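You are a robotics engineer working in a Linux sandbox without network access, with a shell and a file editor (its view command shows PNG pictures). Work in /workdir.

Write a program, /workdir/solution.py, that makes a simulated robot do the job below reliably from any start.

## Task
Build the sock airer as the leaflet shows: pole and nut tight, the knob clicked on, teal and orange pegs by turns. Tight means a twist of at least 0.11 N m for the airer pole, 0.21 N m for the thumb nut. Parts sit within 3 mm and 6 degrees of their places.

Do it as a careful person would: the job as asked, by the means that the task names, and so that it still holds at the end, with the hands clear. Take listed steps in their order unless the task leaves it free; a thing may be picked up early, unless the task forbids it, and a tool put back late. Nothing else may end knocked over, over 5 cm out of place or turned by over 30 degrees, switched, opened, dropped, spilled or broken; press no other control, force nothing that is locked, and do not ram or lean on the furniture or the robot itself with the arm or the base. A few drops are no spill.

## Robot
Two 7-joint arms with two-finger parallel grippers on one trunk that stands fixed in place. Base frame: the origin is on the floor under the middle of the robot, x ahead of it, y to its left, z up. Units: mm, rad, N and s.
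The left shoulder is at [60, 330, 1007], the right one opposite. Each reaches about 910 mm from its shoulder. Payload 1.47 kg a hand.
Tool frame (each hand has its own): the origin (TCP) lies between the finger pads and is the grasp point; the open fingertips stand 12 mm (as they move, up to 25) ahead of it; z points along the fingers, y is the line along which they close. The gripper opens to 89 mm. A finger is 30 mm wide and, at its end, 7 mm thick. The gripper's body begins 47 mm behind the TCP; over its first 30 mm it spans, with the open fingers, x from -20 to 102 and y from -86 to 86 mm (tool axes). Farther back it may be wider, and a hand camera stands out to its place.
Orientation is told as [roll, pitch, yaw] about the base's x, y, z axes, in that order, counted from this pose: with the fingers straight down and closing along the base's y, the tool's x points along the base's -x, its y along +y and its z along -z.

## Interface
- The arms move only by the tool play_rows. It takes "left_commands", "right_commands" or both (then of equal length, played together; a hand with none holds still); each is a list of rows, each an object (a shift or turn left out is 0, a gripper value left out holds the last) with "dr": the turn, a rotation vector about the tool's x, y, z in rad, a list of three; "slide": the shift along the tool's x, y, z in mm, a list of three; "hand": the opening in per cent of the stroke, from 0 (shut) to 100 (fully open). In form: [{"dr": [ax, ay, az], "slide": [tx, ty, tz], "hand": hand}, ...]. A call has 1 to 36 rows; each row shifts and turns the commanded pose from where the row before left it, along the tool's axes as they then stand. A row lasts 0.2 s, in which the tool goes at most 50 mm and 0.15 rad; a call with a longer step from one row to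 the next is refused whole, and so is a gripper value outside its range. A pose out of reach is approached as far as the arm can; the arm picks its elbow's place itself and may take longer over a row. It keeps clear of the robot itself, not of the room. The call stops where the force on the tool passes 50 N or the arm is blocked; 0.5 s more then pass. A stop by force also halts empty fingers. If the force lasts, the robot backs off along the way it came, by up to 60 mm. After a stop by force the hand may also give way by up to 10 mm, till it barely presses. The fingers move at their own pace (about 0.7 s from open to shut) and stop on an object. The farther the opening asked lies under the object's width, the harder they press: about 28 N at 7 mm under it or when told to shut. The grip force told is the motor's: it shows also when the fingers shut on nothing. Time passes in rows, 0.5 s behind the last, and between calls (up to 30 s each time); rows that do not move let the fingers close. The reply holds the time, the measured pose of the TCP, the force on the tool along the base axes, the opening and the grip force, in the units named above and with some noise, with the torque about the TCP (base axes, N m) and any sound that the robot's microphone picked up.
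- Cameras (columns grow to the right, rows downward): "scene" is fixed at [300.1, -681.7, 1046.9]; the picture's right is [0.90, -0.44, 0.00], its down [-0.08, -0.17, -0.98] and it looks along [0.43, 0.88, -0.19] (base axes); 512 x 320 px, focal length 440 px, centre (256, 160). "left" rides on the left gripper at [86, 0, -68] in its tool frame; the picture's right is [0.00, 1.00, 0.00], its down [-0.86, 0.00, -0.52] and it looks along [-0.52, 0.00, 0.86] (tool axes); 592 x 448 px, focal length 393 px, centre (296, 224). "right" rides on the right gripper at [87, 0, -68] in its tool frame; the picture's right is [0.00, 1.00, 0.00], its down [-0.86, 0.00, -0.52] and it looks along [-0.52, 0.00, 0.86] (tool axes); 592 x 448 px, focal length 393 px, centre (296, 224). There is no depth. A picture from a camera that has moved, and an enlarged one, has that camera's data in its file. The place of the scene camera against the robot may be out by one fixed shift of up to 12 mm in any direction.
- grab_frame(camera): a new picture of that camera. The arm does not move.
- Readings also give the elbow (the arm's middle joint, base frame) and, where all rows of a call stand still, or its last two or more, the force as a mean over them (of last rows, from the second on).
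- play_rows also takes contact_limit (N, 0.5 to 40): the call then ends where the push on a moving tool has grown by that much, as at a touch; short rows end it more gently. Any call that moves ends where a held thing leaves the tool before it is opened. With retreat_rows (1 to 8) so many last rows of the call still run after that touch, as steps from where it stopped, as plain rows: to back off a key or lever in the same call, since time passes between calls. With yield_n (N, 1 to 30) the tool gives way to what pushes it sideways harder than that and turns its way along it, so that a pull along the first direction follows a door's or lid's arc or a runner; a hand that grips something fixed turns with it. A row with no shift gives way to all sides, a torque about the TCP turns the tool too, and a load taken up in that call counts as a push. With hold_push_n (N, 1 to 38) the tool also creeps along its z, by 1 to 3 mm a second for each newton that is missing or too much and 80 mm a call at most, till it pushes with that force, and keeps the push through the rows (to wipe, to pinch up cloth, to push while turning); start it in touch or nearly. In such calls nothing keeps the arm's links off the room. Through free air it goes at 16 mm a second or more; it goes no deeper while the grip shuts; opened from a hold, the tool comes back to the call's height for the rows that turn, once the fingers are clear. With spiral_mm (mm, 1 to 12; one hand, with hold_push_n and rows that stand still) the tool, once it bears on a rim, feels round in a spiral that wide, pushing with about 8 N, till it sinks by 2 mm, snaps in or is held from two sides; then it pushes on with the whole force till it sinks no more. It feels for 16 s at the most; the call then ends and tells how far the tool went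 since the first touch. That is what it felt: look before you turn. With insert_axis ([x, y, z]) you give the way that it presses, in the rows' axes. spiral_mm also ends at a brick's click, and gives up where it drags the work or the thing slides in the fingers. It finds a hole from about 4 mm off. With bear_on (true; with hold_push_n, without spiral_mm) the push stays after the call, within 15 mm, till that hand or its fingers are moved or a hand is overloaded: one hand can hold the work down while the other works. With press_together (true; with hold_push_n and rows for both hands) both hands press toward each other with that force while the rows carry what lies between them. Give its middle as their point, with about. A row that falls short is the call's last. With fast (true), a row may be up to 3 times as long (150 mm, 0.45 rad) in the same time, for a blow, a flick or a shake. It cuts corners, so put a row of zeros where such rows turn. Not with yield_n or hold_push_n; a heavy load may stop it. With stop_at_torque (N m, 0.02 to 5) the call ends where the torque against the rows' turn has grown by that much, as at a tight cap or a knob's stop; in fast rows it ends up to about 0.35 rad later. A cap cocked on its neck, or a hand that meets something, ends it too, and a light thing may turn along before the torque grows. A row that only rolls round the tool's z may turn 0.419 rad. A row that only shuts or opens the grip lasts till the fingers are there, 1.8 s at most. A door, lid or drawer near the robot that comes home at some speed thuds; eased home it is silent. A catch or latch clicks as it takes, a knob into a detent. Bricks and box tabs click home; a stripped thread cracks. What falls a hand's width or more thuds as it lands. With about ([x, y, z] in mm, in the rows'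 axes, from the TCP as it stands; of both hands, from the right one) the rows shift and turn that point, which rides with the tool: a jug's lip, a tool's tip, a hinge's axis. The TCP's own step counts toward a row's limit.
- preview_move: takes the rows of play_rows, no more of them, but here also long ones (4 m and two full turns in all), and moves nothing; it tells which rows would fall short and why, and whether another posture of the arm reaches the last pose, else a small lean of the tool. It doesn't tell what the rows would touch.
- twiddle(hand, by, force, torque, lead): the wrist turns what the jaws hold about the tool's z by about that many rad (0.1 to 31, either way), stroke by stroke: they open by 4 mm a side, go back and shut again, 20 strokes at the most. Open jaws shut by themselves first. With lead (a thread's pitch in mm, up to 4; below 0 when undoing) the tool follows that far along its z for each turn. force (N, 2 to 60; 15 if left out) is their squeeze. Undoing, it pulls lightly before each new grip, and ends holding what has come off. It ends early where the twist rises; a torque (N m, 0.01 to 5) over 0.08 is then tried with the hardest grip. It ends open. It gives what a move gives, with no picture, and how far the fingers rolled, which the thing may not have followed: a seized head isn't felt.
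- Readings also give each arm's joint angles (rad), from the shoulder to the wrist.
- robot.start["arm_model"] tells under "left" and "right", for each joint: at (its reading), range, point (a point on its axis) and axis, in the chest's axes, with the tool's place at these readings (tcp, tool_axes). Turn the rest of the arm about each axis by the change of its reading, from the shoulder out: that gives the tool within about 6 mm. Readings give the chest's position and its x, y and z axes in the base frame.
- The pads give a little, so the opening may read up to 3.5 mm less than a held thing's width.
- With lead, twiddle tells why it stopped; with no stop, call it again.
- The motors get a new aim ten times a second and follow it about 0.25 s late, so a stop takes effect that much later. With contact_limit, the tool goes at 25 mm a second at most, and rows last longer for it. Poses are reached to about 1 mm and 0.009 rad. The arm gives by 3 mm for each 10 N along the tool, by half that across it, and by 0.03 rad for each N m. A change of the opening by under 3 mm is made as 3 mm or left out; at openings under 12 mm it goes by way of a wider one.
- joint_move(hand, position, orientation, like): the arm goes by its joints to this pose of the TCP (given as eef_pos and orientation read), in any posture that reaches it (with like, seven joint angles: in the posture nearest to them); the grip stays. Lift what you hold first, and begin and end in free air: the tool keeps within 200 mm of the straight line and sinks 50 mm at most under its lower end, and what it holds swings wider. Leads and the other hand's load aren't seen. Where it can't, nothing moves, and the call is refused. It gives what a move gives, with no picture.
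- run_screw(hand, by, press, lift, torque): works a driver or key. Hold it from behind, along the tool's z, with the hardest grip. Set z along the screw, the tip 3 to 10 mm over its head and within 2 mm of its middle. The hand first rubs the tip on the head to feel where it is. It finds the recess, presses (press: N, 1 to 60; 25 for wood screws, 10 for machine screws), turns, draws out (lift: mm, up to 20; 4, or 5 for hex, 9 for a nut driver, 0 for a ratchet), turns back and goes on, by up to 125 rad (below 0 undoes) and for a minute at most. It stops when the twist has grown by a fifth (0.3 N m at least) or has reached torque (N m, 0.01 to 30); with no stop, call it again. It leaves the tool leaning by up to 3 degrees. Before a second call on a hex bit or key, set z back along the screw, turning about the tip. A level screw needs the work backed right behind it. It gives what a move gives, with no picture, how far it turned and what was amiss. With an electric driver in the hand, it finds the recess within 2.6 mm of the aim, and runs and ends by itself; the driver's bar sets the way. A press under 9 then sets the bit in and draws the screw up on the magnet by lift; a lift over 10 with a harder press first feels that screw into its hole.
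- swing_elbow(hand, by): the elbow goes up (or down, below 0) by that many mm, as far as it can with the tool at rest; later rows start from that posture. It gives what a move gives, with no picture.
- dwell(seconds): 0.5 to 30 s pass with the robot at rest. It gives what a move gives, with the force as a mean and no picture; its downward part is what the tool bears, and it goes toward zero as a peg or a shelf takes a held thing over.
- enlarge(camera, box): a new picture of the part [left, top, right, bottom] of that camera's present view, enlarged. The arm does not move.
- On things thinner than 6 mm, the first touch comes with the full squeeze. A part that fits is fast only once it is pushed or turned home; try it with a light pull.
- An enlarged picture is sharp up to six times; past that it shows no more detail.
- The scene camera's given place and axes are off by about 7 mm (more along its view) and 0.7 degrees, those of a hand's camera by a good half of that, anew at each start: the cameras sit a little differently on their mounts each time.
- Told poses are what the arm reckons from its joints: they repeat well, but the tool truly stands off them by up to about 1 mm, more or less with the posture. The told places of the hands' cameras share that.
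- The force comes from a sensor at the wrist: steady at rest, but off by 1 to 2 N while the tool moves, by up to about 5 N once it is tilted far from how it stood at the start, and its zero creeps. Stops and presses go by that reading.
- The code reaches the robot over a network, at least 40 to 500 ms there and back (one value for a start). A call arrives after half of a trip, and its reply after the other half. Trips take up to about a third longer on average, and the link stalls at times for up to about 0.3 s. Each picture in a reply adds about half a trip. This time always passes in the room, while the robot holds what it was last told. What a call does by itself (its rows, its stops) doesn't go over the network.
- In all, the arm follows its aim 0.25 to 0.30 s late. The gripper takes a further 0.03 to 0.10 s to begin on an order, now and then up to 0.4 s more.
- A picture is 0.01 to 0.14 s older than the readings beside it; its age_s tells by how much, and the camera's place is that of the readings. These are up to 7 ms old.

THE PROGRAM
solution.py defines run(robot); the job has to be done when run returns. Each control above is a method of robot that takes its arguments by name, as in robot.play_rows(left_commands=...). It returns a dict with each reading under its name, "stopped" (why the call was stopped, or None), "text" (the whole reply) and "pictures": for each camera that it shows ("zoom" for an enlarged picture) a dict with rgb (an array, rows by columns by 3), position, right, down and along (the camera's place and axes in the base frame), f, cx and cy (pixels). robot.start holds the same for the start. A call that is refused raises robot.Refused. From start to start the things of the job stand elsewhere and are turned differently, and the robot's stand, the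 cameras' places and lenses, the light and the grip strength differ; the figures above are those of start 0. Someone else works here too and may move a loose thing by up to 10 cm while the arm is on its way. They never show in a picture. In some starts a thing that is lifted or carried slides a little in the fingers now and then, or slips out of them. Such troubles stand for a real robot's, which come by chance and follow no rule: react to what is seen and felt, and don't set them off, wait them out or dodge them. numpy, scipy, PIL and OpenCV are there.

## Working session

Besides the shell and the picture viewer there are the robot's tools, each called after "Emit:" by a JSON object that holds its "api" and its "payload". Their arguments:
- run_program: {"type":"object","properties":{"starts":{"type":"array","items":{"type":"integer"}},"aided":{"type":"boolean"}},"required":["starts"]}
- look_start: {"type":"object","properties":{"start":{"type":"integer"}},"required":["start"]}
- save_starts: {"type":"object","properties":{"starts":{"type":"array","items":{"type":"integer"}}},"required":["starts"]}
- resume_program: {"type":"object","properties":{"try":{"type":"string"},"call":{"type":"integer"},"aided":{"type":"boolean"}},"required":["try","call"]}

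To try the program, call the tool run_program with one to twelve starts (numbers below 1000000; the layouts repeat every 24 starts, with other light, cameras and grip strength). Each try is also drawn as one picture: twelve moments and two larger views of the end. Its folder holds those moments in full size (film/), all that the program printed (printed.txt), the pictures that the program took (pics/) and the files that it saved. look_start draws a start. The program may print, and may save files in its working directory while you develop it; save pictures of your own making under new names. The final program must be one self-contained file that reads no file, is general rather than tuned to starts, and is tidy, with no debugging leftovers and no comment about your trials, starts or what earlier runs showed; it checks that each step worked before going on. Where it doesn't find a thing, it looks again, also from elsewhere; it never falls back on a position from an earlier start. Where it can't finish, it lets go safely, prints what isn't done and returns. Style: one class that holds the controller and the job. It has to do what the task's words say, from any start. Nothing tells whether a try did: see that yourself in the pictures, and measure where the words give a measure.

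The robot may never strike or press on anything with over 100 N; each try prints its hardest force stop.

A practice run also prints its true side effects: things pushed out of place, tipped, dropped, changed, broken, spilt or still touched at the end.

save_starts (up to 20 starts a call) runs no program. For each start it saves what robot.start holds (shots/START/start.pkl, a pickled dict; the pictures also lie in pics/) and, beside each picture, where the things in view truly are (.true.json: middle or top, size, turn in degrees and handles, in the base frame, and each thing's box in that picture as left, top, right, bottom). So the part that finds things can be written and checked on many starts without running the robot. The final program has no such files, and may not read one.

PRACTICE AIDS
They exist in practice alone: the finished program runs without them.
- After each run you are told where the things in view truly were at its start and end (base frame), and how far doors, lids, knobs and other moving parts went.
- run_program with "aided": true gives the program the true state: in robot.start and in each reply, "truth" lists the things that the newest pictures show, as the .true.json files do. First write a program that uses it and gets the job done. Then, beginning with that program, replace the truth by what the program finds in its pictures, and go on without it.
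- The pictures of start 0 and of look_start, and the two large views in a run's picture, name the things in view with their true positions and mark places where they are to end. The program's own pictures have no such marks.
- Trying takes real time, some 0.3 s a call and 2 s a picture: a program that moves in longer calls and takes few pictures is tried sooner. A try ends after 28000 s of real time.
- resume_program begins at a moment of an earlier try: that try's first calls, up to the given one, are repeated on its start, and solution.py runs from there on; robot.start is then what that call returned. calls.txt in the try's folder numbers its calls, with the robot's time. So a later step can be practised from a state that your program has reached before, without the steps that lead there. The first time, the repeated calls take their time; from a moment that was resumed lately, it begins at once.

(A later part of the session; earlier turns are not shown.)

```bash
cd /workdir; cat dev/p5_rescue.py; sed -n 1,140p dev/p6_steps.py
```

```text
    # ------------------------------------------------------------ parts that fell

    def search(self, kind, views, leads):
        """Looks for a kind's missing parts in any pose: at the leads, then where the views show their colour, nearby first."""
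        seeds = [grid_around((700, 100, z), (240, 620), 5) for z in range(745, 815, 7)]
        for hub in self.find("hub", "fitted"):
            seeds += [grid_around(level(hub.place, z), 130, 5) for z in range(815, 950, 7)]
        seeds = np.vstack(seeds)
        if kind in self.last_seen:
            views = views + self.look_round(level(np.maximum(self.last_seen[kind], (540, -400, 0)), TABLE + 20), 150.0)
            if kind not in PEGS + ("arm",) and any(apart(self.last_seen[kind], t.place) < 15 for t in self.find("foot", "fitted")):
                leads = [(self.site(kind) + middle_of(kind) + THREAD.get(kind, 0.0) * UP, UPRIGHT)] + leads
        for radius in (150, 150, 150, 250, 250, np.inf, np.inf, np.inf):
            near = seeds[np.linalg.norm((seeds - self.last_seen.get(kind, seeds))[:, :2], axis=1) < radius]
            if self.missing(kind) and len(near):
                score, *lead = (1.0, *leads.pop(0)) if leads else seek(views, kind, near, self.bodies())[0]
                if score > 0.1:
                    self.locate(kind, *lead)
                    leads = [other for other in leads if apart(other[0], lead[0]) > 25]
                    seeds = seeds[np.linalg.norm(seeds - lead[0], axis=1) > 30]

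    def look_round(self, target, radius):
        """Close pictures of a place, from the four sides that show it best."""
        options, bodies, clouds = [], [body for _, body in self.bodies()], self.clouds()
        for hand in HANDS:
            radial, camera = self.radial(hand, target), self.camera[hand].position
            for rank, (tilt, side) in enumerate([(0, 0)] + [(0.6, side) for side in (0, 1.5, -1.5, 0.75, -0.75, 2.3, -2.3, 3.1)]):
                way = attitude(radial + side, tilt)[:, 2]
                axes = rot(swing(-UP, way)) @ attitude(radial, LOOK_DOWN)
                position = target - 240 * way - axes @ camera
                while self.gaps(hand, [(position + z * UP, axes) for z in (0, 60, 120)], STROKE, clouds).min(initial=99) < 25:
                    position = position - 15 * way
                hidden = np.any([screened(position + axes @ camera, target + spots(12, 6), *body) for body in bodies], axis=0)
                cost = 8 * hidden.mean() + 0.3 * rank + apart(target, self.shoulder[hand]) / 100
                options.append((cost + max(10 - self.spare(hand, position, axes), 0) / 10, hand, way, position, axes))
        chosen = []
        for option in sorted(options, key=lambda option: option[0]):
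            if len(chosen) < 4 and all(option[2] @ other[2] < 0.9 for other in chosen):
                chosen.append(option)
        views = []
        for _, hand, _, position, axes in sorted(chosen, key=lambda option: option[1]):
            self.travel(hand, position, axes, STROKE)
            self.call("dwell", seconds=0.6)
            views.append(self.look(hand, target, radius))
        return views

    def locate(self, kind, lead, axes):
        """Notes how a part of that kind lies, if there is one with its middle near the lead; axes is a first guess."""
        part, known = PARTS[kind], self.bodies()
        views = self.look_round(lead, 35 + np.linalg.norm(part.shell - middle_of(kind), axis=1).max().clip(25, 90))
        seeds = np.vstack([grid_around(lead + z * UP, 30, 3) for z in range(-15, 16, 3)])
        found = fit_tumbled(views, kind, [pose[1:] for pose in seek(views, kind, seeds, known)[:6]] + [(lead, axes)], known)
        middle = found.place + found.axes @ middle_of(kind)
        taken = [(t.place, t.axes, PARTS[t.kind].boxes) for t in self.things if t.state != "fitted"]
        inside = any(box_gaps(middle[None], *body)[0] == 0 for body in taken + [support.body for support in self.supports])
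        if found.support < (0.56 if kind == "pole" else 0.62) or found.count < 200 or inside:
            return
        thing = new_thing(kind, found.place, found.axes, "stray")
        if kind in TWO_FACED and thing.axes[2, 2] < 0:
            thing.place, thing.axes = thing.place + part.height * thing.axes[:, 2], thing.axes @ FINGERS_DOWN
        if thing.axes[2, 2] > 0.997:
            thing.axes = yawed(bearing(thing.axes[:, 0]))
        elif kind not in ("arm", "hub"):
            thing.axes = thing.axes @ yawed(bearing(thing.axes[2]))
        above = over_table(cloud_of(thing))
        thing.place = thing.place - (above if above < 1.5 else 0) * UP
        seats = map(eye_of, self.find("arm", "fitted")) if kind in PEGS else (foot.place for foot in self.find("foot", "fitted"))
        if any(apart(thing.place, seat) < 6 for seat in seats) and abs(thing.place[2] - SEAT[kind]) < 10:
            thing.state = "fitted"
        self.things.append(thing)

    def taking_over(self, kind, giver, offset, turn, width, ways):
        """How the other hand best takes a part from a tool at offset and turn, as (cost, its own offset and turn)."""
        boxes = gripper_boxes(PARTS[kind].width + 20)
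        points = box_cloud(gripper_boxes(width + 10), 14) @ turn.T + offset
        options = [(cost + 4 * (1 + turn[:, 2] @ spin @ axes[:, 2]), (spin @ position, spin @ axes))
                   for cost, (hand, lean) in ways if hand != giver and PARTS[kind].height + 80 * (kind == "arm") > 70
                   for position, axes in [grasp(kind, lean)] for spin in yawed(np.arange(1 if kind == "arm" else 8) * np.pi / 4)]

        def nearness(option):
            gap = min(box_gaps(points, option[0] - back * option[1][:, 2], option[1], boxes).min() for back in (0, 40))
            return np.inf if gap < 5 else (max(14 - gap, 0) / 3) ** 2

        return cheapest([option for option in options if option[0] < 40], nearness)

    def snatch(self, thing, ways):
        """Picks a thing up as it lies, by a grip from which it can be handed over or turned. Tells whether there is one."""
        kind, own = thing.kind, cloud_of(thing)
        floor = max(TABLE, own[:, 2].min())
        clouds = [cloud[cloud[:, 2] > floor + 1.5] for cloud in self.clouds(thing) if cloud[:, 2].max() > floor + 1.5]
        receivers, fitting = {hand for cost, (hand, _) in ways if cost < 30}, grasp(kind, 0.0)[0]
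        fitting[2] -= tip_ahead(PARTS[kind].width)
        options = []
        for cost, point, position, axes, width, held in pinches(thing, floor):
            laying = min(rest[0] for rest in rests(kind, *held, width))
            for hand in HANDS:
                passing = OTHER[hand] in receivers and np.linalg.norm(point - fitting) > 30
                grip = kind, hand, *np.round(np.r_[position / 25, axes[:, 0]])
                now, later = (0.0, laying) if passing else (laying, 0.0)
                now += self.strain(hand, [position, position - 100 * axes[:, 2]], axes) / 2 + 15 * self.misses[grip]
                options.append((cost + now, (hand, position, axes, width, held, later, grip)))

        def trouble(option):
            hand, position, axes, width, held, laying, _ = option
            if min(box_gaps(own, position, axes, gripper_boxes(width + 10)).min(),
                   box_gaps(PARTS[kind].shell, *held, gripper_boxes(width + 2)).min()) < 0.3:
                return np.inf
            way = position - np.outer((0, 12, 30, 60, 100), axes[:, 2])
            load = SimpleNamespace(kind=kind, offset=-held[1].T @ held[0], turn=held[1].T)
            cost = self.crowding(hand, way, axes, width + 10, clouds)
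            if cost < 100:
                cost += self.crowding(hand, way[-1] + np.outer((15, 60, 110, 160), UP), axes, width + 10, clouds, load)
            return cost + (min(laying, self.taking_over(kind, hand, *held, width, ways)[0]) if laying and cost < 100 else 0)

        cost, best = cheapest([option for option in options if option[0] < 60], trouble)
        if cost > 130:
            return False
        hand, position, axes, width, held, _, grip = best
        back = -axes[:, 2]
        self.misses[grip] += 1
        self.travel(hand, position + 100 * back, axes, width + 10)
        self.settle(hand, position + 20 * back, axes, tolerance=0.8)
        self.close_on(hand, thing, position, width, 10.0, back)
        self.hold(hand, thing, *held)
        thing.ready = False
        self.shift(hand, 12 * UP, 4.0)
        self.shift(hand, 95 * back)
        return True

    def lay_down(self):
        """Lays the held thing on a clear spot that both hands reach, as nearly upright as it can, and sees how it lies."""
        thing, hand, (offset, turn) = self.held, self.held.hand, self.grasp_now()
        _, rest, height = min(rests(thing.kind, offset, turn, thing.width), key=lambda rest: rest[0])
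        clouds, middle = self.clouds(), middle_of(thing.kind)
        others = np.vstack(clouds)[::3, :2]
        reach = np.outer((-1, 0, 1), [55, 0, 0] if thing.kind == "arm" else [0, 0, 70]) + middle
        options = []
        for site in grid_around((610, -80, 0), (60, 220), 20):
            for axes in yawed(np.arange(12) * np.pi / 6) @ rest:
                place = level(site - axes @ middle, height)
                room = np.linalg.norm(others[:, None] - (reach @ axes.T + place)[:, :2], axis=2).min(0)
                cost = np.sum((np.maximum(100 - room, 0) / 25) ** 2) + (max(590 - site[0], 0) / 20) ** 2 + sum(
                    (max(apart(site, self.shoulder[side]) - most, 0) / 40) ** 2 for side, most in zip(HANDS, (680, 580)))
                if thing.kind != "arm":
                    cost += 4 * (1 + axes[0, 2])
                elif axes[2, 2] > 0.9:
                    cost += self.strain("left", [place], axes @ grasp("arm", 0.0)[1])
                options.append((cost + self.strain(hand, [place + axes @ offset], axes @ turn) / 2, (place, axes)))
        _, best = cheapest(options, lambda option: self.crowding(
            hand, option[0] + option[1] @ offset + np.outer((0, 40, 100), UP), option[1] @ turn, thing.width + 14, clouds, thing))
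        if best is None:
            raise RuntimeError(f"there is no room to lay the {thing.kind} down")
        place, axes = best
        self.travel(hand, place + axes @ offset + 15 * UP, axes @ turn)
        self.lower(height + 1.5, limit=4.0)
        self.let_go(hand, thing.width + 14, rise=0.0)
        self.forget(thing, 2)
        self.shift(hand, -50 * self.pose(hand)[1][:, 2] + 25 * UP, 8.0)
        self.locate(thing.kind, place + axes @ middle, axes)

    def hand_over(self, ways):
        """Passes the held thing to the other hand, which takes it as it has to be fitted. Tells whether that can be."""
        thing, giver, taker = self.held, self.held.hand, OTHER[self.held.hand]
        taking = self.taking_over(thing.kind, giver, *self.grasp_now(), thing.width, ways)[1]
        if taking is None or self.misses[thing.kind, "hand over"] % 2:
            self.misses[thing.kind, "hand over"] = 0
            return False
        part, grasps = PARTS[thing.kind], {giver: self.grasp_now(), taker: taking}
        clouds = self.clouds() + [grid_around((650, -50, TABLE), 250, 15)]
        chance, options = np.random.default_rng(0), []
        for axes in Rotation.from_quat(chance.normal(size=(6000, 4))).as_matrix():
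            middle = chance.uniform((590, -120, 870), (700, 20, 1080))
            place, cost = middle - axes @ middle_of(thing.kind), (middle[2] - 870) / 40 + (700 - middle[0]) / 50
            for hand, (offset, turn) in grasps.items():
                handy = unit([0.5, -0.6 * np.sign(self.shoulder[hand][1]), -0.6])
                wrist = place + axes @ (offset - WRIST_BACK * turn[:, 2])
                cost += (np.arccos(handy @ axes @ turn[:, 2]) / 0.4) ** 2 + (max(TABLE + 240 - wrist[2], 0) / 30) ** 2
            if cost < 28:
                options.append((cost + sum(self.strain(hand, [place + axes @ offset], axes @ turn) / 2
                                           for hand, (offset, turn) in grasps.items()), (place, axes)))
        _, meeting = cheapest(options, lambda option: sum(
            self.crowding(hand, [option[0] + option[1] @ offset - 30 * UP], option[1] @ turn, 40.0, clouds)
            for hand, (offset, turn) in grasps.items()))
        if meeting is None:
            return False
        place, axes = meeting
        self.misses[thing.kind, "hand over"] += 1
        self.travel(giver, place + axes @ grasps[giver][0], axes @ grasps[giver][1])

        def taker_pose(back):
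            tool = thing.axes @ taking[1]
            return thing.place + thing.axes @ taking[0] - back * tool[:, 2], tool

        self.cross(taker, *taker_pose(130), STROKE)
        views = []
        for hand, back in ((giver, 130), (taker, 130), (taker, 60)):
            self.glide(taker, *taker_pose(back), still=3)
            views.append(self.look(hand, thing.place + thing.axes @ part.shell.mean(0), 70.0))
        position, tool, boxes = self.hand_body(giver)
        found = fit(views, thing.kind, thing.place, thing.axes, [5, 0, 5, 0, 0.15, 0], [4, 1.5, 4, 0.02, 0.1, 0.02], tool,
                    position + (tip_ahead(thing.width) - 5) * tool[:, 2], [(position, tool, boxes)], tumbled=True)
        if found.support > 0.5 and (len(found.seen) > 1 or np.linalg.norm(found.place - thing.place) < 8):
            self.hold(giver, thing, found.axes.T @ (position - found.place), found.axes.T @ tool)
        self.grip(taker, part.width + 20)
        self.settle(taker, *taker_pose(30))
        position, tool = taker_pose(0)
        arrived = self.shift(taker, position - self.pose(taker)[0], 3.0, contact_limit=5.0)
        if arrived:
            self.grip(taker, 0.0)
        if not (arrived and part.width - 4 < self.width(taker) < part.width + 3):
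            self.grip(taker, part.width + 20)
            self.shift(taker, -80 * tool[:, 2])
            self.park(taker)
            return False
        width = thing.width
        self.hold(taker, thing, *taking)
        thing.ready, thing.home, self.misses[thing.kind, "hand over"] = True, None, 0
        self.grip(giver, width + 14)
        self.shift(giver, -90 * self.pose(giver)[1][:, 2], 10.0)
        self.park(giver)
        return True

    # ------------------------------------------------------------ the leaflet's steps

    def get_ready(self):
        for hand in HANDS:
            self.unwind(hand)
        self.survey()
        for hand in reversed(HANDS):
            if not self.mount[hand].any():
                self.calibrate(hand)
        self.survey()
        self.supports = supports_under(self.things)

    def choose_site(self):
        """A place for the foot that both hands reach well, far from the table's edge and with room for the airer's arms."""
        foot = self.loose("foot")[0]
        small = [thing for thing in self.things if thing.kind in ("hub", "nut", "knob")]
        fixed = np.vstack([cloud_of(t) for t in self.things if t is not foot and all(t is not s for s in small)]
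                          + [support.cloud for support in self.supports])

        def cost(site):
            room = np.min(np.linalg.norm((fixed - site)[:, :2], axis=1))
            left, right = (apart(site, self.shoulder[hand]) for hand in HANDS)
            return (max(140 - room, 0) / 25) ** 2 + 100 * (room < 88) + 3 * len(self.in_the_way(site)) + (
                max(left - 615, 0) / 8) ** 2 + (max(right - 795, 0) / 12) ** 2 + ((690 - site[0]) / 30) ** 2

        return min(grid_around((630, 190, TABLE), (50, 110), 10), key=cost)

    def in_the_way(self, site):
        room = {"hub": 130, "nut": 185, "knob": 185}
        return [t for t in self.things if t.state != "fitted" and apart(t.place, site) < room.get(t.kind, 0)]

    def place_foot(self):
        """Moves the foot to the site, having first moved aside the small parts that lie there."""
        self.put_back()
        site = self.choose_site()
        for thing in self.in_the_way(site):
            others = np.vstack(self.clouds(thing))[:, :2]
            aside = min((place for place in grid_around((610, 0, TABLE), (80, 140), 10) if apart(place, site) > 200),
                        key=lambda place: apart(place, thing.place) + max(620 - place[0], 0) + 8 * max(
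                            75 - np.linalg.norm(others - place[:2], axis=1).min(), 0))
            self.pick_up([thing], self.ways(thing.kind, aside), aside)
            if thing.ready:
                self.set_down(aside)
            else:
                self.lay_down()
        self.fetch("foot", site)
        self.set_down(site, "fitted")

    def fit_pole(self):
        if not self.find("pole", "fitted"):
            stud = TABLE + PARTS["foot"].height
            pole, hand = self.fetch("pole", self.site("pole"))
            yaw = self.hover(self.site("pole"), stud, 10.0, aside=100.0)
            self.sight_airer(hand, "foot")
            self.insert(self.site("pole") + THREAD["pole"] * UP, yaw, stud, 3.5)
            self.let_go(hand, 36.0, "fitted", 75.0)
            pole.place, pole.axes = self.site("pole") + THREAD["pole"] * UP, UPRIGHT
        self.screw("pole", POLE_TIP - 14, [0.06] * 4)
        self.tighten_pole()

    def screw(self, kind, height, torques):
        """Grips a part that sits on its thread from above, and turns it until it holds one of the torques."""
        hand, thing = "left", self.find(kind, "fitted")[0]
        axes = attitude(self.radial(hand, thing.place))
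        self.travel(hand, level(thing.place, POLE_TIP + 50) - 30 * axes[:, 0], axes, PARTS[kind].width + 30)
        self.call("dwell", seconds=0.6)
        self.settle(hand, level(self.sight_airer(hand, kind).place, POLE_TIP + 36), axes)
        if not self.shift(hand, (height - self.pose(hand)[0][2]) * UP, 4.0, contact_limit=5.0):
            raise RuntimeError(f"the fingers met something at the {kind}")
        for torque in torques:
            reply = self.call("twiddle", hand=hand, by=25.0, force=60.0, torque=torque, lead=PITCH)
            self.aim[hand] = self.pose(hand)[1]
            if "rose to the torque" in reply["text"]:
                break
        else:
            raise RuntimeError(f"the {kind} doesn't come tight")
        self.let_go(hand, PARTS[kind].width + 20, rise=50.0)
        thing.place = self.site(kind)

    def tighten_pole(self):
        """Swings the hand round the pole's thick part, where the pads hold more twist, and tries that it stands firm."""
        hand, position = "left", level(self.site("pole"), 845.0)
        axes = attitude(self.radial(hand, position), 1.15)

        def turn(angle, pace, **options):
            self.grip(hand, 0.0)
            here = self.pose(hand)[0]
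            turns = yawed(-np.arange(pace, angle, pace))
            went = self.follow(hand, [(here, turned @ self.aim[hand]) for turned in turns], **options)
            self.grip(hand, 36.0)
            return went

        self.travel(hand, position - 65 * axes[:, 2], axes, 45.0)
        for _ in range(3):
            self.settle(hand, position, axes)
            turn(0.46, 0.03)
            self.settle(hand, position, axes)
            firm = not turn(0.15, 0.01, stop_at_torque=0.15)
            if firm:
                break
        self.shift(hand, -65 * self.pose(hand)[1][:, 2])
        if not firm:
            raise RuntimeError("the pole doesn't come tight")

    def thread_on(self, kind, target="pole", slack=2.5):
        """Slips a part with a bore over the pole, lining it up by the fitted part that is named as target."""
        if self.find(kind, "fitted"):
            return
        goal = self.site(kind) + THREAD.get(kind, 0.0) * UP
        thing, hand = self.fetch(kind, goal, POLE_TIP - goal[2] + 8)
        yaws = self.radial("left", goal) + np.pi / 6 + np.arange(6) * np.pi / 3 if kind == "hub" else None
        yaw = self.hover(goal, POLE_TIP, PARTS[kind].radius + (32 if target == "disc" else 20), yaws)
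        goal = level(self.sight_airer(hand, target).place, goal[2])
        self.insert(goal, yaw, POLE_TIP, slack)
        self.let_go(hand, thing.width + 10, "fitted", POLE_TIP - goal[2] + 20)
        thing.place, thing.axes = goal, yawed(yaw)

    def fit_arm(self):
        """Puts an arm into the free socket that keeps the loose hub best balanced."""
        thing, hand = self.fetch("arm", self.site("arm"))
        hub, top = self.find("hub", "fitted")[0], SEAT["hub"] + HUB_HEIGHT
        before = bearing(hub.axes[:, 0])
        taken = [bearing(arm.axes[:, 0]) for arm in self.find("arm", "fitted")]
        sockets = [yaw for yaw in before + np.arange(6) * np.pi / 3 if all(abs(wrap(yaw - other)) > 0.5 for other in taken)]
        imbalance = sum(map(toward, taken), 0.1 * unit(thing.place - hub.place))
        yaw = min(sockets, key=lambda yaw: toward(yaw) @ imbalance)
        self.hover(self.site("arm") + SOCKET_RADIUS * toward(yaw), top, 27.0, [yaw])
        turned = wrap(bearing(self.sight_airer(hand, "hub").axes[:, 0]) - before)
        for arm in self.find("arm", "fitted"):
            arm.axes = yawed(turned) @ arm.axes
            arm.place = self.site("arm") + SOCKET_RADIUS * arm.axes[:, 0]
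        goal = self.site("arm") + SOCKET_RADIUS * toward(yaw + turned)
        self.insert(goal, yaw + turned, top, 3.0)
        self.let_go(hand, 20.0, "fitted", 50.0)
        thing.place, thing.axes = goal, yawed(yaw + turned)

    def fit_arms(self):
        while len(self.find("arm", "fitted")) < 6:
            self.fit_arm()
```

```bash
cd /workdir; cat dev/p4_take.py; cat dev/pics.py; cat dev/calls.py
```

```text
    # ------------------------------------------------------------ taking and placing

    def strain(self, hand, positions, axes):
        """The cost of the arm's stretch and the wrist's roll at those positions; infinite where they are too much."""
        spare = min(self.spare(hand, position, axes) for position in positions)
        roll = abs(wrap(heading_and_lean(axes)[0] - self.radial(hand, positions[0])))
        return np.inf if spare < 3 or roll > 2.95 else (max(45 - spare, 0) / 20) ** 2 + (roll / 0.8) ** 2

    def crowding(self, hand, positions, axes, width, clouds, load=None):
        """The cost of how near the hand comes to things at those positions."""
        gaps = self.gaps(hand, [(position, axes) for position in positions], width, clouds, load)
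        return np.sum((np.maximum(14 - gaps, 0) / 4) ** 2) + 50 * np.sum(np.maximum(3 - gaps, 0))

    def awkwardness(self, hand, position, axes, width, clouds, rise):
        """The cost of bringing the hand straight down to a pose from rise above it."""
        strain = self.strain(hand, [position, position + rise * UP], axes)
        column = position + np.outer((0, 25, 55, 100), UP)
        if strain == np.inf or not clouds:
            return strain
        points = np.vstack(clouds)
        forearm = forearm_gaps(points[points[:, 2] > SEAT["bush"]], self.shoulder[hand], position, axes).min(initial=99)
        return strain + self.crowding(hand, column, axes, width, clouds) + (max(70 - forearm, 0) / 20) ** 2

    def pick_pose(self, hand, thing, lean):
        """The least awkward pose in which to take a thing that is about upright, as (cost, position, axes)."""
        part, (offset, turn) = PARTS[thing.kind], grasp(thing.kind, lean)
        if thing.kind == "arm":
            pivot = level((offset[0], 0), part.bite + 5)
            rolls = [rot([roll, 0, 0]) for roll in np.arange(-0.25, 0.26, 0.05)]
            options = [(100 * np.sum(rotvec(roll) ** 2), thing.place + thing.axes @ (pivot + roll @ (offset - pivot)),
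                        thing.axes @ roll @ turn) for roll in rolls]
        else:
            frames = rot(swing(UP, thing.axes[:, 2])) @ yawed(self.radial(hand, thing.place) + np.arange(-1.5, 1.51, 0.15))
            options = [(0.0, thing.place + frame @ offset, frame @ turn) for frame in frames]
        clouds = [cloud for cloud in self.clouds(thing) if cloud[:, 2].max() > cloud_of(thing)[:, 2].min() + part.bite]
        boxes = gripper_boxes(part.width + part.play)
        return min(((cost + self.awkwardness(hand, position, axes, part.width + part.play, clouds, 25)
                     + 50 * max(TABLE + 1 - lowest(position, axes, boxes), 0), position, axes)
                    for cost, position, axes in options), key=lambda option: option[0])

    def put_pose(self, hand, kind, offset, turn, goal, yaws=None, rise=30.0):
        """The least awkward way to set down a part that the tool holds at offset and turn, as (cost, part's yaw)."""
        if yaws is None:
            yaws = self.radial(hand, goal) - heading_and_lean(turn)[0] + np.arange(-1.5, 1.51, 0.15)
        clouds = [cloud for cloud in self.clouds() if apart(cloud.mean(0), goal) > 3 or kind == "arm"]
        return min((self.awkwardness(hand, goal + yawed(yaw) @ offset, yawed(yaw) @ turn, PARTS[kind].width + 8, clouds, rise),
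                    yaw) for yaw in yaws)

    def ways(self, kind, goal, rise=30.0):
        """The hands and leans with which a part can be set down at goal, as (cost, (hand, lean))."""
        if kind == "arm":
            return [(0.0, ("left", 0.0))]
        return [(1.5 * rank + 3 * sum(self.misses[kind, hand, other] for other in PARTS[kind].leans + (lean,))
                 + self.put_pose(hand, kind, *grasp(kind, lean), goal, None, rise)[0], (hand, lean))
                for rank, lean in enumerate(PARTS[kind].leans) for hand in HANDS]

    def plan(self, things, ways):
        """Chooses one of the upright things and one of the ways to take it by, as (cost, (hand, thing, lean))."""
        return cheapest([(cost, (hand, thing, lean)) for cost, (hand, lean) in ways for thing in things if thing.axes[2, 2] > 0.9],
                        lambda option: self.pick_pose(*option)[0])

    def take(self, hand, thing, lean):
        """Looks at the thing from close by, grips it and lifts it clear."""
        part = PARTS[thing.kind]
        _, position, axes = self.pick_pose(hand, thing, lean)
        expected, laid_out = thing.place, thing.state == "loose"
        self.misses[thing.kind, hand, lean] += 1
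        self.travel(hand, position + 75 * UP, axes, STROKE)
        if not self.sight(hand, thing) or apart(thing.place, expected) > 9:
            raise self.missed(thing, f"the {thing.kind} isn't where it was")
        _, position, axes = self.pick_pose(hand, thing, lean)
        self.grip(hand, part.width + part.play)
        clear = min(part.height - part.bite + 8, 25.0)
        self.settle(hand, position + clear * UP, axes, tolerance=0.8)
        self.close_on(hand, thing, position, part.width, part.play, UP)
        self.misses[thing.kind, hand, lean] -= 1
        if thing.kind == "arm":
            self.hold(hand, thing, *grasp("arm", 0.0))
        thing.ready, thing.home = True, thing.place if laid_out else None
        self.shift(hand, {"foot": 12, "teal peg": 45, "orange peg": 45}.get(thing.kind, 28) * UP, 6.0)

    def close_on(self, hand, thing, position, width, play, back):
        """Feels the last way to the position, against the direction back, and grips the thing there."""
        self.shift(hand, (position - self.pose(hand)[0]) @ back * back, 3.0, contact_limit=5.0)
        if (self.pose(hand)[0] - position) @ back > 2.5:
            self.shift(hand, 40 * back)
            raise self.missed(thing, f"the fingers met something at the {thing.kind}")
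        self.grip(hand, 0.0)
        if not width - 4 < self.width(hand) < width + 2:
            self.grip(hand, width + play)
            self.shift(hand, 40 * back)
            raise self.missed(thing, f"the fingers missed the {thing.kind}")
        position, axes = self.pose(hand)
        self.hold(hand, thing, thing.axes.T @ (position - thing.place), thing.axes.T @ axes)

    def hold(self, hand, thing, offset, turn):
        """Notes that the hand has the thing, with the tool at offset and turn in the thing's axes."""
        thing.state, thing.hand, thing.width, self.held = "held", hand, self.width(hand), thing
        thing.offset, thing.turn = -turn.T @ offset, turn.T

    def grasp_now(self):
        """The tool's position and axes in the held thing's axes."""
        return -self.held.turn.T @ self.held.offset, self.held.turn.T

    def fetch(self, kind, goal, rise=30.0):
        """Gets a part of that kind into a hand, held such that it can be fitted at goal. Returns it and the hand."""
        if self.held is not None and self.held.kind != kind:
            self.put_back()
        ways = self.ways(kind, goal, rise)
        for _ in range(9):
            if self.held is None:
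                self.pick_up(self.loose(kind), ways, goal)
            elif self.held.ready:
                return self.held, self.held.hand
            elif not self.hand_over(ways):
                self.lay_down()
        raise RuntimeError(f"the {kind} can't be got the right way up")

    def pick_up(self, things, ways, goal):
        """Takes one of the things; strays go first, as they may lie on others, and arms go from the airer outward."""
        for stray in (thing for thing in things if thing.state == "stray"):
            cost, plan = self.plan([stray], ways)
            if cost < 45:
                return self.take(*plan)
            if self.snatch(stray, ways):
                return None
        things = sorted((thing for thing in things if thing.state == "loose"), key=lambda thing: apart(thing.place, goal))
        cost, plan = self.plan(things[:1] if things and things[0].kind == "arm" else things, ways)
        if cost > 90 and things and self.snatch(things[0], ways):
            return None
        if plan is None:
            raise RuntimeError("no hand can get at the part")
        return self.take(*plan)

    def let_go(self, hand, opening, state="loose", rise=45.0):
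        if self.held is not None:
            self.held.state, self.held = state, None
        self.grip(hand, opening)
        self.shift(hand, rise * UP, 8.0)

    def carrying_pose(self, place, yaw):
        """The tool's pose that has the held thing upright at that place and yaw."""
        axes = yawed(yaw) @ self.held.turn.T
        return place - axes @ self.held.offset, axes

    def lower(self, height, pace=1.5, limit=6.0):
        """Lowers the held thing straight down to the height, or until it touches. Tells how far above it is."""
        self.shift(self.held.hand, (height - 2.0 - self.held.place[2]) * UP, pace, contact_limit=limit)
        return self.held.place[2] - height

    def insert(self, goal, yaw, entry, slack=1.5):
        """Lines the held thing up over goal and lowers it from the height entry, feeling round where it catches."""
        thing, hand = self.held, self.held.hand
        self.glide(hand, *self.carrying_pose(level(goal, max(entry + 4, thing.place[2])), yaw))
        self.settle(hand, *self.carrying_pose(level(goal, entry + 3), yaw), thing.offset)
        nudges = [toward(k * 0.8 * np.pi) for k in range(5)]
        while self.lower(goal[2]) > slack:
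            if not nudges:
                raise RuntimeError(f"the {thing.kind} doesn't go home")
            self.shift(hand, 2 * UP)
            self.shift(hand, level(goal + nudges.pop(0) - thing.place, 0))

    def hover(self, goal, entry, back, yaws=None, aside=0.0):
        """Brings the held thing over goal, but so far back and aside that the camera sees both, and measures its grip."""
        thing, hand = self.held, self.held.hand
        cost, yaw = self.put_pose(hand, thing.kind, *self.grasp_now(), goal, yaws, entry - goal[2] + 5)
        position, axes = self.carrying_pose(level(goal, entry + (20 if thing.kind == "arm" else 10)), yaw)
        for further in (0, 20, 40) if cost < np.inf else ():
            self.travel(hand, position + yawed(heading_and_lean(axes)[0]) @ [-back - further, -aside, further], axes)
            self.call("dwell", seconds=0.6)
            if self.sight_held():
                return yaw
        thing.ready = False
        raise RuntimeError(f"the {thing.kind} doesn't lie well in the fingers")

    def sight_airer(self, hand, kind, thing=None):
        """Measures the fitted part that the next one goes on or into, and moves the whole airer along with it."""
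        thing = thing or self.find(kind, "fitted")[0]
        before = thing.place
        focus, radius = {"foot": (28 * UP, 20.0), "pole": (176 * UP, 18.0), "hub": (HUB_HEIGHT * UP, 36.0),
                         "disc": (10 * UP, 32.0), "nut": (14 * UP, 22.0),
                         "arm": (np.array([ARM_LENGTH - 8, 0, ARM_HEIGHT]), 30.0)}[kind]
        if not self.sight(hand, thing, 6.0, focus, radius):
            raise RuntimeError(f"the airer's {kind} isn't where it was")
        if kind != "arm":
            for other in self.things:
                if other.state == "fitted" and other is not thing:
                    other.place = other.place + thing.place - before
        return thing

    def site(self, kind):
        return level(self.find("foot", "fitted")[0].place, SEAT[kind])

    def set_down(self, place, state="loose"):
        thing, hand = self.held, self.held.hand
        yaw = self.put_pose(hand, thing.kind, *self.grasp_now(), place)[1]
        self.travel(hand, *self.carrying_pose(place + (12 if place[2] == TABLE else 40) * UP, yaw))
        self.lower(place[2] - 2)
        self.let_go(hand, PARTS[thing.kind].width + PARTS[thing.kind].play, state)
        thing.place, thing.axes = level(thing.place, place[2]), yawed(yaw)

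    def put_back(self):
        """Puts the held thing back where it stood on the table or tray, or else on a clear spot."""
        if self.held is not None:
            if self.held.ready and self.held.home is not None:
                self.set_down(self.held.home)
            else:
                self.lay_down()
import sys,glob,os,cv2,numpy as np
# pics.py run cols scale call... : the picture taken by each call number (from calls.txt)
run=sys.argv[1]; cols=int(sys.argv[2]); sc=float(sys.argv[3])
calls=[int(l.split()[0]) for l in open(f'/workdir/runs/{run}/calls.txt') if l.split()[3] in('enlarge','grab_frame')]
files=sorted([f for f in glob.glob(f'/workdir/runs/{run}/pics/*.png') if not os.path.basename(f).startswith('000')],key=lambda f:int(os.path.basename(f).split('_')[0]))
def pic(n): return files[calls.index(n)]
if __name__=='__main__':
    print(len(calls),len(files))
    ims=[]
    for n in map(int,sys.argv[4:]):
        im=cv2.resize(cv2.imread(pic(n)),(int(592*sc),int(448*sc)),interpolation=cv2.INTER_AREA); cv2.putText(im,str(n),(4,16),0,.55,(0,255,255),2); ims.append(im)
    while len(ims)%cols: ims.append(0*ims[0])
    cv2.imwrite('/tmp/a.png',np.vstack([np.hstack(ims[i:i+cols]) for i in range(0,len(ims),cols)]))
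import sys,re
# compact call list: only looks
run=sys.argv[1]; a,b=int(sys.argv[2]),int(sys.argv[3])
out=[]
for l in open(f'/workdir/runs/{run}/calls.txt'):
    n,t,_,c=l.split()[:4]
    if a<=int(n)<=b: out.append({'play_rows':'.','enlarge':f'Z{n}','grab_frame':f'G{n}','dwell':'d','twiddle':'T','joint_move':'J'}.get(c,c))
print(''.join(o if len(o)==1 else ' '+o for o in out))
```

```bash
cd /workdir; cat dev/p3_control.py
```

```text
# ---------------------------------------------------------------- the controller and the job

def new_thing(kind, place, axes, state="loose"):
    """state: loose (upright, as laid out), stray (lying anyhow), held or fitted.

    A held thing also has its hand, its width, its offset and turn in the tool's axes, the place it came from
    (home), and whether the hand holds it as it has to for fitting it (ready).
    """
    return SimpleNamespace(kind=kind, place=np.array(place, float), axes=axes, state=state)


def cloud_of(thing):
    return PARTS[thing.kind].shell @ thing.axes.T + thing.place


def eye_of(arm):
    return arm.place + ARM_LENGTH * arm.axes[:, 0]


def supports_under(things):
    """The pieces of the rack, the block and the tray, each with points on its top, placed by the parts on them."""
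    pieces = []
    for kinds, boxes in SUPPORTS.items():
        group = [thing for kind in kinds for thing in things if thing.kind == kind and thing.state == "loose"]
        if len(group) > 2:
            centre = np.mean([thing.place for thing in group], axis=0)
            row = np.linalg.svd([thing.place - centre for thing in group])[2][0]
            ahead = -group[0].axes[:, 1] if "arm" in kinds else group[0].place - centre
            axes = yawed(bearing(row * np.sign(row @ ahead)))
            pieces += [SimpleNamespace(body=(centre, axes, np.array([(x, y, z)], float)), colour="wood" if z[1] >= 0 else None,
                                       cloud=box_cloud([(x, y, (z[1], z[1]))], 8) @ axes.T + centre) for x, y, z in boxes]
    return pieces


class AirerBuilder:
    """Drives both arms through the leaflet's steps. A step that goes wrong raises RuntimeError and is tried anew."""

    def __init__(self, robot):
        self.robot = robot
        self.readings = dict(robot.start)
        chest = np.array(self.readings["chest position"], float)
        self.shoulder = {hand: chest + robot.start["arm_model"][hand]["point"][1] for hand in HANDS}
        self.aim = {hand: self.pose(hand)[1] for hand in HANDS}
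        self.camera = {hand: self.camera_on_tool(hand) for hand in HANDS}
        self.mount = {hand: np.zeros(6) for hand in HANDS}
        self.gain = dict.fromkeys(HANDS, 1.0)
        self.things, self.supports = [], []
        self.held = None
        self.misses, self.last_seen, self.setbacks = Counter(), {}, 0
        self.clicked = self.retreating = False

    # ------------------------------------------------------------ readings

    def call(self, control, **arguments):
        reply = getattr(self.robot, control)(**arguments)
        self.readings.update(reply)
        self.clicked |= "snap" in reply["text"] or "click" in reply["text"]
        if self.held is not None:
            position, axes = self.pose(self.held.hand)
            self.held.place, self.held.axes = position + axes @ self.held.offset, axes @ self.held.turn
            if self.width(self.held.hand) < self.held.width - 3.0:
                lost, self.held = self.held, None
                raise self.missed(lost, f"the {lost.kind} slipped out of the fingers", 2)
        if "leant on" in reply["text"] and not self.retreating:
            raise RuntimeError("an arm brushed against something")
        return reply

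    def forget(self, thing, misses):
        """From two misses on, parts of a kind that turn up at new places are looked at closely: they may lie anyhow."""
        self.things = [other for other in self.things if other is not thing]
        self.misses[thing.kind] += misses
        self.last_seen[thing.kind] = thing.place

    def missed(self, thing, why, misses=1):
        self.forget(thing, misses)
        return RuntimeError(why)

    def pose(self, hand):
        angles = self.readings[f"{hand}_orientation"]
        return np.array(self.readings[f"{hand}_eef_pos"], float), Rotation.from_euler("xyz", angles).as_matrix() @ TOLD_ZERO

    def width(self, hand):
        return float(self.readings[f"{hand}_grip_width"])

    def push(self, hand):
        return float(self.readings[f"{hand}_contact_force"][2])

    def radial(self, hand, point):
        return bearing(point - self.shoulder[hand])

    def spare(self, hand, position, axes):
        return spare_reach(self.shoulder[hand], position, axes)

    def find(self, kind, state):
        return [thing for thing in self.things if thing.kind == kind and thing.state == state]

    # ------------------------------------------------------------ moving

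    def follow(self, hand, poses, still=0, opening=None, **options):
        """Plays rows through the poses, counted from the measured position. Tells whether it got through."""
        position = self.pose(hand)[0]
        for start in range(0, len(poses), 32):
            rows, aim = [], self.aim[hand]
            for next_position, next_axes in poses[start:start + 32]:
                slide = np.round(capped(aim.T @ (next_position - position), 48.0), 1)
                turn = np.round(capped(rotvec(aim.T @ next_axes), 0.145), 3)
                rows.append({"slide": slide.tolist(), "dr": turn.tolist()})
                position, aim = position + aim @ slide, aim @ rot(turn)
            if opening is not None:
                rows[0]["hand"] = min(100.0, 100 * opening / STROKE)
            self.aim[hand] = aim
            reply = self.call("play_rows", **{f"{hand}_commands": rows + [{"slide": [0, 0, 0]}] * still}, **options)
            if np.linalg.norm(rotvec(aim.T @ self.pose(hand)[1])) > 0.016:
                self.aim[hand] = self.pose(hand)[1]
            if reply["stopped"]:
                return False
        return True

    def glide(self, hand, position, axes=None, pace=20.0, **options):
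        """A straight move of pace mm a row."""
        start, aim = self.pose(hand)[0], self.aim[hand]
        turn = np.zeros(3) if axes is None else rotvec(axes @ aim.T)
        count = int(max(np.linalg.norm(position - start) / pace, np.linalg.norm(turn) / 0.08)) + 1
        shares = np.arange(1, count + 1) / count
        return self.follow(hand, [(start + s * (position - start), rot(s * turn) @ aim) for s in shares], **options)

    def shift(self, hand, step, pace=15.0, **options):
        position, axes = self.pose(hand)
        return self.glide(hand, within_reach(self.shoulder[hand], position + step, axes, 2.0), pace=pace, **options)

    def settle(self, hand, position, axes, point=np.zeros(3), tolerance=0.6):
        """Goes to a pose in free air, and corrects until a point given in the tool's axes is over its place."""
        self.glide(hand, position, axes, still=2)
        for _ in range(3):
            reached, reached_axes = self.pose(hand)
            error = position + axes @ point - reached - reached_axes @ point
            if np.hypot(*error[:2]) < tolerance and abs(error[2]) < 0.9:
                return
            self.shift(hand, error, still=2)
        if np.linalg.norm(error) > 2.5:
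            raise RuntimeError(f"the {hand} hand doesn't reach its place")

    def grip(self, hand, opening):
        self.call("play_rows", **{f"{hand}_commands": [{"hand": min(100.0, 100 * opening / STROKE)}]})

    def clouds(self, without=None):
        things = [cloud_of(thing) for thing in self.things if thing.state != "held" and thing is not without]
        return things + [support.cloud for support in self.supports]

    def bodies(self, without=None):
        """What is known to be there, each as a colour that it may be mistaken by, and (origin, axes, boxes)."""
        things = [(PARTS[t.kind].colour, (t.place, t.axes, PARTS[t.kind].boxes)) for t in self.things if t is not without]
        return things + [(support.colour, support.body) for support in self.supports]

    def hand_body(self, hand):
        return *self.pose(hand), gripper_boxes(self.width(hand))

    def gaps(self, hand, poses, width, clouds, load=None):
        """How near the hand (with its load) comes to each cloud of points in any of the poses."""
        gaps = np.full(len(clouds), 99.0)
        if not clouds:
            return gaps
        points, firsts = np.vstack(clouds), np.cumsum([0] + [len(cloud) for cloud in clouds[:-1]])
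        boxes = gripper_boxes(width)
        for position, axes in poses:
            bodies = [(position, axes, boxes)]
            if load is not None:
                bodies.append((position + axes @ load.offset, axes @ load.turn, PARTS[load.kind].boxes))
            near = (points[:, 2] > min(lowest(*body) for body in bodies) - 30) & (
                np.linalg.norm(points - position + 100 * axes[:, 2], axis=1) < 300)
            distances = forearm_gaps(points, self.shoulder[hand], position, axes)
            distances[near] = np.min([distances[near]] + [box_gaps(points[near], *body) for body in bodies], 0)
            gaps = np.minimum(gaps, np.minimum.reduceat(distances, firsts))
        return gaps

    def route(self, hand, position, axes, stages):
        """Poses through the stages, each a share of the way across, a level detour and a height. The wrist stays in range."""
        start = self.pose(hand)[0]
        (heading, lean), (last_heading, last_lean) = heading_and_lean(self.aim[hand]), heading_and_lean(axes)
        veer = wrap(self.radial(hand, position) - self.radial(hand, start))
        turn = veer + wrap(last_heading - self.radial(hand, position)) - wrap(heading - self.radial(hand, start))
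        first, last = np.r_[start, heading, lean], np.r_[position, heading + turn, last_lean]
        corners = [first + share * (last - first) for share, _, _ in stages]
        corners = [first] + [np.r_[at[:2] + detour[:2], z, at[3:]] for at, (_, detour, z) in zip(corners, stages)] + [last]
        pace = 35.0 if self.held is None else 25.0
        poses = []
        for a, b in zip(corners, corners[1:]):
            count = max(np.linalg.norm((b - a)[:3]) / pace, (abs(b[3] - a[3]) + np.linalg.norm((b - a)[4:])) / 0.11)
            if count > 0.02:
                for share in np.interp(np.arange(1, int(count) + 3), [0, 1, int(count) + 1, int(count) + 2],
                                       np.array([0, 0.5, int(count) + 0.5, int(count) + 1]) / (int(count) + 1)):
                    x = a + share * (b - a)
                    tool = yawed(x[3]) @ rot(x[4:]) @ FINGERS_DOWN
                    poses.append((within_reach(self.shoulder[hand], x[:3], tool, 2.0), tool))
        return poses

    def travel(self, hand, position, axes, opening=None):
        """Takes the hand to a pose over the lowest route that clears everything; the other hand makes room first."""
        if self.held is None or self.held.hand == hand:
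            self.park(OTHER[hand])
        short = self.cross(hand, position, axes, opening)
        if short > 10 or self.wound(hand) > (1.3 if self.held is None else 2.4):
            self.park(hand)
            self.cross(hand, position, axes, opening)

    def surroundings(self, hand, opening=None):
        """A moving hand's width, the clouds that it has to keep clear of, and its load."""
        load = self.held if self.held is not None and self.held.hand == hand else None
        other, axes, boxes = self.hand_body(OTHER[hand])
        clouds = self.clouds() + [box_cloud(boxes, 30) @ axes.T + other]
        return max(self.width(hand), opening or 0.0), clouds if self.held is load else clouds + [cloud_of(self.held)], load

    def sidestep(self, hand, position, axes, around):
        """The level step, mostly none, that takes a hand at that pose out from under what hangs over it."""
        def gaps(step):
            way = [position + step / 2] + [position + step + z * UP for z in range(0, 211, 30)]
            return self.gaps(hand, [(at, axes) for at in way], *around)

        needed = np.minimum(self.gaps(hand, [(position, axes)], *around) - 3, 25)
        if np.all(gaps(0 * UP) >= np.minimum(needed, 10)):
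            return 0 * UP
        steps = [(length / 30, length * toward(k * np.pi / 4)) for length in (25, 50, 80, 120) for k in range(8)]
        return cheapest([(0.0, 0 * UP)] + steps, lambda step: np.max(needed - gaps(step), initial=0.0))[1]

    def cross(self, hand, position, axes, opening=None):
        """Moves one hand alone; a load stays low and off the table's edge while it can. Tells by how far it falls short."""
        position = within_reach(self.shoulder[hand], position, axes, 2.0)
        around, ends = self.surroundings(hand, opening), [self.pose(hand), (position, axes)]
        load, start = around[2], ends[0][0][2]
        needed = np.minimum(self.gaps(hand, ends, *around) - 3, 25)
        out, back = (self.sidestep(hand, *end, around) for end in ends)

        def lack(poses, room=needed):
            return np.max(room - self.gaps(hand, poses, *around), initial=0.0)

        def via(low, high, *stages):
            return self.route(hand, position, axes, [(0, out, start), (0, out, low), *stages, (1, back, high), (1, back, position[2])])

        heights = max(start, position[2]) + np.arange(0, 330, 30)
        poses = cheapest([(rank / 2, via(z, z)) for rank, z in enumerate(heights)], lack)[1]
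        if load is not None and load.ready and poses:
            high, lows = max(at[2] for at, _ in poses), start + max(TABLE + 45 - load.place[2], 0) + np.arange(0, 120, 30)
            rising_late = [via(low, high, (share, (inland, 0), low), (share, (inland, 0), high))
                           for share, inland, low in product((0.8, 0.65, 0.5, 0.3, 0.1), (0, 50, 100), lows[lows < high - 40])]
            poses = cheapest([(peril(np.array([load.place] + [at + tool @ load.offset for at, tool in way])), way)
                              for way in [poses] + rising_late], lack)[1]
        gently = {"contact_limit": 8.0} if lack(poses, np.minimum(needed / 2, 8)) else {}
        if not self.follow(hand, poses, still=2, opening=opening, **gently):
            raise RuntimeError(f"the {hand} hand was stopped on its way")
        return np.linalg.norm(self.pose(hand)[0] - position)

    def parking(self, hand):
        side = np.sign(self.shoulder[hand][1])
        return np.array([540.0, 30 + 530 * side, 1080.0]), attitude(0.4 * side, 0.1)

    def wound(self, hand):
        """How far the upper arm or the forearm has rolled out of the plain posture."""
        angles = self.readings[f"{hand}_joint angles"]
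        return max(abs(angles[2]), abs(angles[4]) / 1.5)

    def park(self, hand):
        if np.linalg.norm(self.pose(hand)[0] - self.parking(hand)[0]) > 40:
            self.cross(hand, *self.parking(hand))
            if self.wound(hand) > 0.6:
                self.unwind(hand)

    def unwind(self, hand):
        """Parks the arm in its plain posture, with the camera on the far side of the hand."""
        position, axes = self.parking(hand)
        for lift in (0, 15, 30):
            with suppress(self.robot.Refused):
                self.call("joint_move", hand=hand, position=(position + lift * UP).tolist(), like=PLAIN_POSTURE,
                          orientation=Rotation.from_matrix(axes @ TOLD_ZERO).as_euler("xyz").tolist())
                self.aim[hand] = axes
                return

    # ------------------------------------------------------------ looking

    def camera_on_tool(self, hand):
        view, (position, axes) = make_view(self.robot.start["pictures"][hand], np.zeros(6)), self.pose(hand)
        return SimpleNamespace(position=axes.T @ (view.position - position), axes=axes.T @ view.axes, focal=view.focal,
                               centre=view.centre, size=np.array(view.image.shape[1::-1], float))

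    def look(self, hand, centre=None, radius=None):
        """A picture from the hand's camera, enlarged to what lies within radius of centre where these are given."""
        told, mount, (position, axes, boxes) = self.camera[hand], self.mount[hand], self.hand_body(hand)
        if centre is None:
            picture = self.call("grab_frame", camera=hand)["pictures"][hand]
            self.gain[hand] = exposure(make_view(picture, mount))
            return make_view(picture, mount, (position, axes, boxes[:9]), self.gain[hand])
        camera = SimpleNamespace(position=position + axes @ (told.position + told.axes @ mount[:3]),
                                 axes=axes @ told.axes @ rot(mount[3:]), focal=told.focal, centre=told.centre)
        half = told.size / 2 * np.clip(2 * radius / abs(pixel_size(camera, centre)) / told.size[1], 1 / 6, 1)
        middle = np.clip(project(camera, centre), half, told.size - half)
        box = [int(round(value)) for value in np.r_[middle - half, middle + half]]
        picture = self.call("enlarge", camera=hand, box=box)["pictures"]["zoom"]
        return make_view(picture, mount, (position, axes, boxes[:9]), self.gain[hand])

    def measure(self, hand, thing, focus, radius, search, spread, frame=UPRIGHT, pivot=None):
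        """Looks closely at a thing's point focus, and fits the thing's pose to that picture."""
        view = self.look(hand, thing.place + thing.axes @ focus, radius)
        bodies = [body for _, body in self.bodies(thing) if apart(body[0], thing.place) < 200]
        return fit([view], thing.kind, thing.place, thing.axes, search, spread, frame, pivot, bodies)

    def sight(self, hand, thing, search=8.0, focus=None, radius=None):
        """Corrects the place of a thing that stands upright. Tells whether it was seen."""
        part = PARTS[thing.kind]
        if focus is None:
            focus = np.array([48.0, 0, ARM_HEIGHT]) if thing.kind == "arm" else 0.7 * part.height * UP
            radius = search + (62.0 if thing.kind == "arm" else part.radius + 0.15 * part.height + 3)
        turn = {"arm": 0.08, "hub": 0.5}.get(thing.kind, 0.0)
        give = 2.0 if (thing.kind, thing.state) == ("arm", "fitted") else 0.0
        found = self.measure(hand, thing, focus, radius, [search, search, 0, 0, 0, turn], [20, 20, give, 0, 0, 2 * turn],
                             pivot=thing.place + thing.axes @ focus)
        if found.support >= 0.5:
            thing.place, thing.axes = level(found.place, thing.place[2]), found.axes
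        return found.support >= 0.5

    def sight_held(self):
        """Measures how the held thing lies in the fingers; it may have slid or swung between the pads."""
        thing, part = self.held, PARTS[self.held.kind]
        position, axes = self.pose(thing.hand)
        focus, radius = {"arm": ([12.0, 0, 20], 32.0), "pole": (160.0 * UP, 24.0)}.get(
            thing.kind, (0.7 * part.height * UP, part.radius + 0.15 * part.height + 3))
        for slack in (1.0, 3.0):
            found = self.measure(thing.hand, thing, np.array(focus), radius + 5 * (slack - 1),
                                 slack * np.array([4, 1 / slack, 4, 0, 0.1, 0]), slack * np.array([3, 1, 3, 0.01, 0.05, 0]),
                                 axes, position + (tip_ahead(part.width) - 6) * axes[:, 2])
            if found.support >= (0.72 if thing.kind == "pole" else 0.5):
                thing.place, thing.axes = found.place, found.axes
                thing.offset, thing.turn = axes.T @ (found.place - position), axes.T @ found.axes
                return True
        return False

    def view_from(self, hand, eye, axes):
        """A wide picture with the camera near eye; after each setback it stands a little elsewhere."""
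        aside = 20.0 * toward(2.4 * self.setbacks) * (self.setbacks > 0)
        self.travel(hand, eye + aside - axes @ self.camera[hand].position, axes, STROKE)
        return self.look(hand)

    def survey(self):
        """Finds all loose parts, from further viewpoints too while any is missing."""
        viewpoints = [("left", (620, 130, 1150), -0.3, LOOK_DOWN), ("left", (640, 380, 1160), 0.0, LOOK_DOWN),
                      ("right", (650, -50, 1160), 0.2, 0.6), ("right", (690, -170, 1090), 0.3, 0.9)]
        further = [("right", (660, -200, 1120), 0.0, LOOK_DOWN), ("right", (560, -40, 1100), 0.5, 0.8),
                   ("left", (700, 480, 1090), 0.1, LOOK_DOWN), ("left", (700, 220, 1140), -0.2, 0.8)]
        views, hits, known = [], [], [thing for thing in self.things if thing.state == "loose"]
        for count, (hand, eye, heading, lean) in enumerate(viewpoints + further, 1):
            views.append(self.view_from(hand, eye, attitude(heading, lean)))
            hits += [(kind, *hit) for kind, part in PARTS.items() if self.wanted(kind)
                     for hit in spot(views[-1], kind, level((690, 130), part.rest), (260, 540))
                     if not self.behind_airer(views[-1], part.paint @ yawed(hit[2]).T + hit[1])]
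            if count >= len(viewpoints):
                leads = self.take_stock(hits, known)
                if not any(map(self.missing, PARTS)):
                    return
        for kind in filter(self.missing, PARTS) if all(mount.any() for mount in self.mount.values()) else ():
            self.search(kind, views, [(middle, axes) for other, middle, axes in leads if other == kind])

    def behind_airer(self, view, points):
        hidden = [screened(view.position, points, t.place, t.axes, PARTS[t.kind].boxes) for t in self.things if t.state == "fitted"]
        return np.any(hidden, axis=0).mean() > 0.5

    def wanted(self, kind):
        return PARTS[kind].count - len(self.find(kind, "fitted")) - len(self.find(kind, "held"))

    def missing(self, kind):
        return PARTS[kind].count > sum(thing.kind == kind for thing in self.things)

    def take_stock(self, hits, known):
        """Replaces the loose things by the best supported hits that don't overlap. Gives the hits that are in doubt."""
        self.things = [thing for thing in self.things if thing.state in ("fitted", "held")]
        weighed, leads = [], []
        for kind, score, place, yaw in hits:
            agreeing = sum(hit[1] for hit in hits if hit[0] == kind and apart(hit[2], place) < 12) - score
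            weighed.append((score + 0.15 * agreeing, new_thing(kind, place, yawed(yaw))))
        for weight, thing in sorted(weighed, key=lambda pair: -pair[0]):
            middle = thing.place + thing.axes @ PARTS[thing.kind].paint.mean(0)
            under = {other.state for other in self.things if np.min(np.linalg.norm(cloud_of(other) - middle, axis=1)) < 16}
            if weight > 0.62 and "loose" not in under and self.missing(thing.kind):
                unmoved = any(old.kind == thing.kind and apart(old.place, thing.place) < 7 for old in known)
                if not under and (unmoved or self.misses[thing.kind] < 2 or thing.kind == "foot"):
                    self.things.append(thing)
                else:
                    leads.append((thing.kind, thing.place + thing.axes @ middle_of(thing.kind), thing.axes))
        return leads

    def loose(self, kind):
        """The parts of that kind that are still to be taken."""
        if not self.find(kind, "loose") + self.find(kind, "stray"):
            raise RuntimeError(f"no loose {kind} is to be seen")
        return self.find(kind, "loose") + self.find(kind, "stray")

    def calibrate(self, hand):
        """Finds how the hand's camera truly sits, from views of the hub from several sides."""
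        hub = self.loose("hub")[0]
        top, radial = hub.place + HUB_HEIGHT * UP, self.radial(hand, hub.place)
        self.mount[hand] = np.zeros(6)
        sightings = []
        for distance, roll, lean, aside in ((190, 0, 0.7, 0), (110, 0, 0.5, 0), (110, 1.5, 0.5, 0), (110, -1.5, 0.5, 0),
                                            (85, -0.3, 0.35, 0.4)):
            axes = attitude(radial + roll, lean, radial + aside)
            position = top - distance * axes[:, 2]
            while self.gaps(hand, [(position, axes)], STROKE, self.clouds()).min() < 25:
                position = position - 10 * axes[:, 2]
            self.travel(hand, position, axes, STROKE)
            self.call("dwell", seconds=0.6)
            view = self.look(hand, top, 52.0)
            hits = spot(view, "hub", hub.place, 30, 1.5, 0.3)
            if hits:
                found = fit([view], "hub", hits[0][1], yawed(hits[0][2]), [2, 2, 16, 0, 0, 0], [9, 9, 30, 0.02, 0.02, 0.2],
                            np.c_[view.axes[:, 0], np.cross(unit(view.position - top), view.axes[:, 0]),
                                  unit(view.position - top)], hits[0][1] + HUB_HEIGHT * UP)
                sightings += [found] if found.support > 0.7 else []
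        mount, misfit = fit_mount(sightings) if len(sightings) >= 4 else (None, np.inf)
        if misfit > 0.5:
            raise RuntimeError(f"the {hand} camera's views of the hub don't agree")
        self.mount[hand] = mount
```

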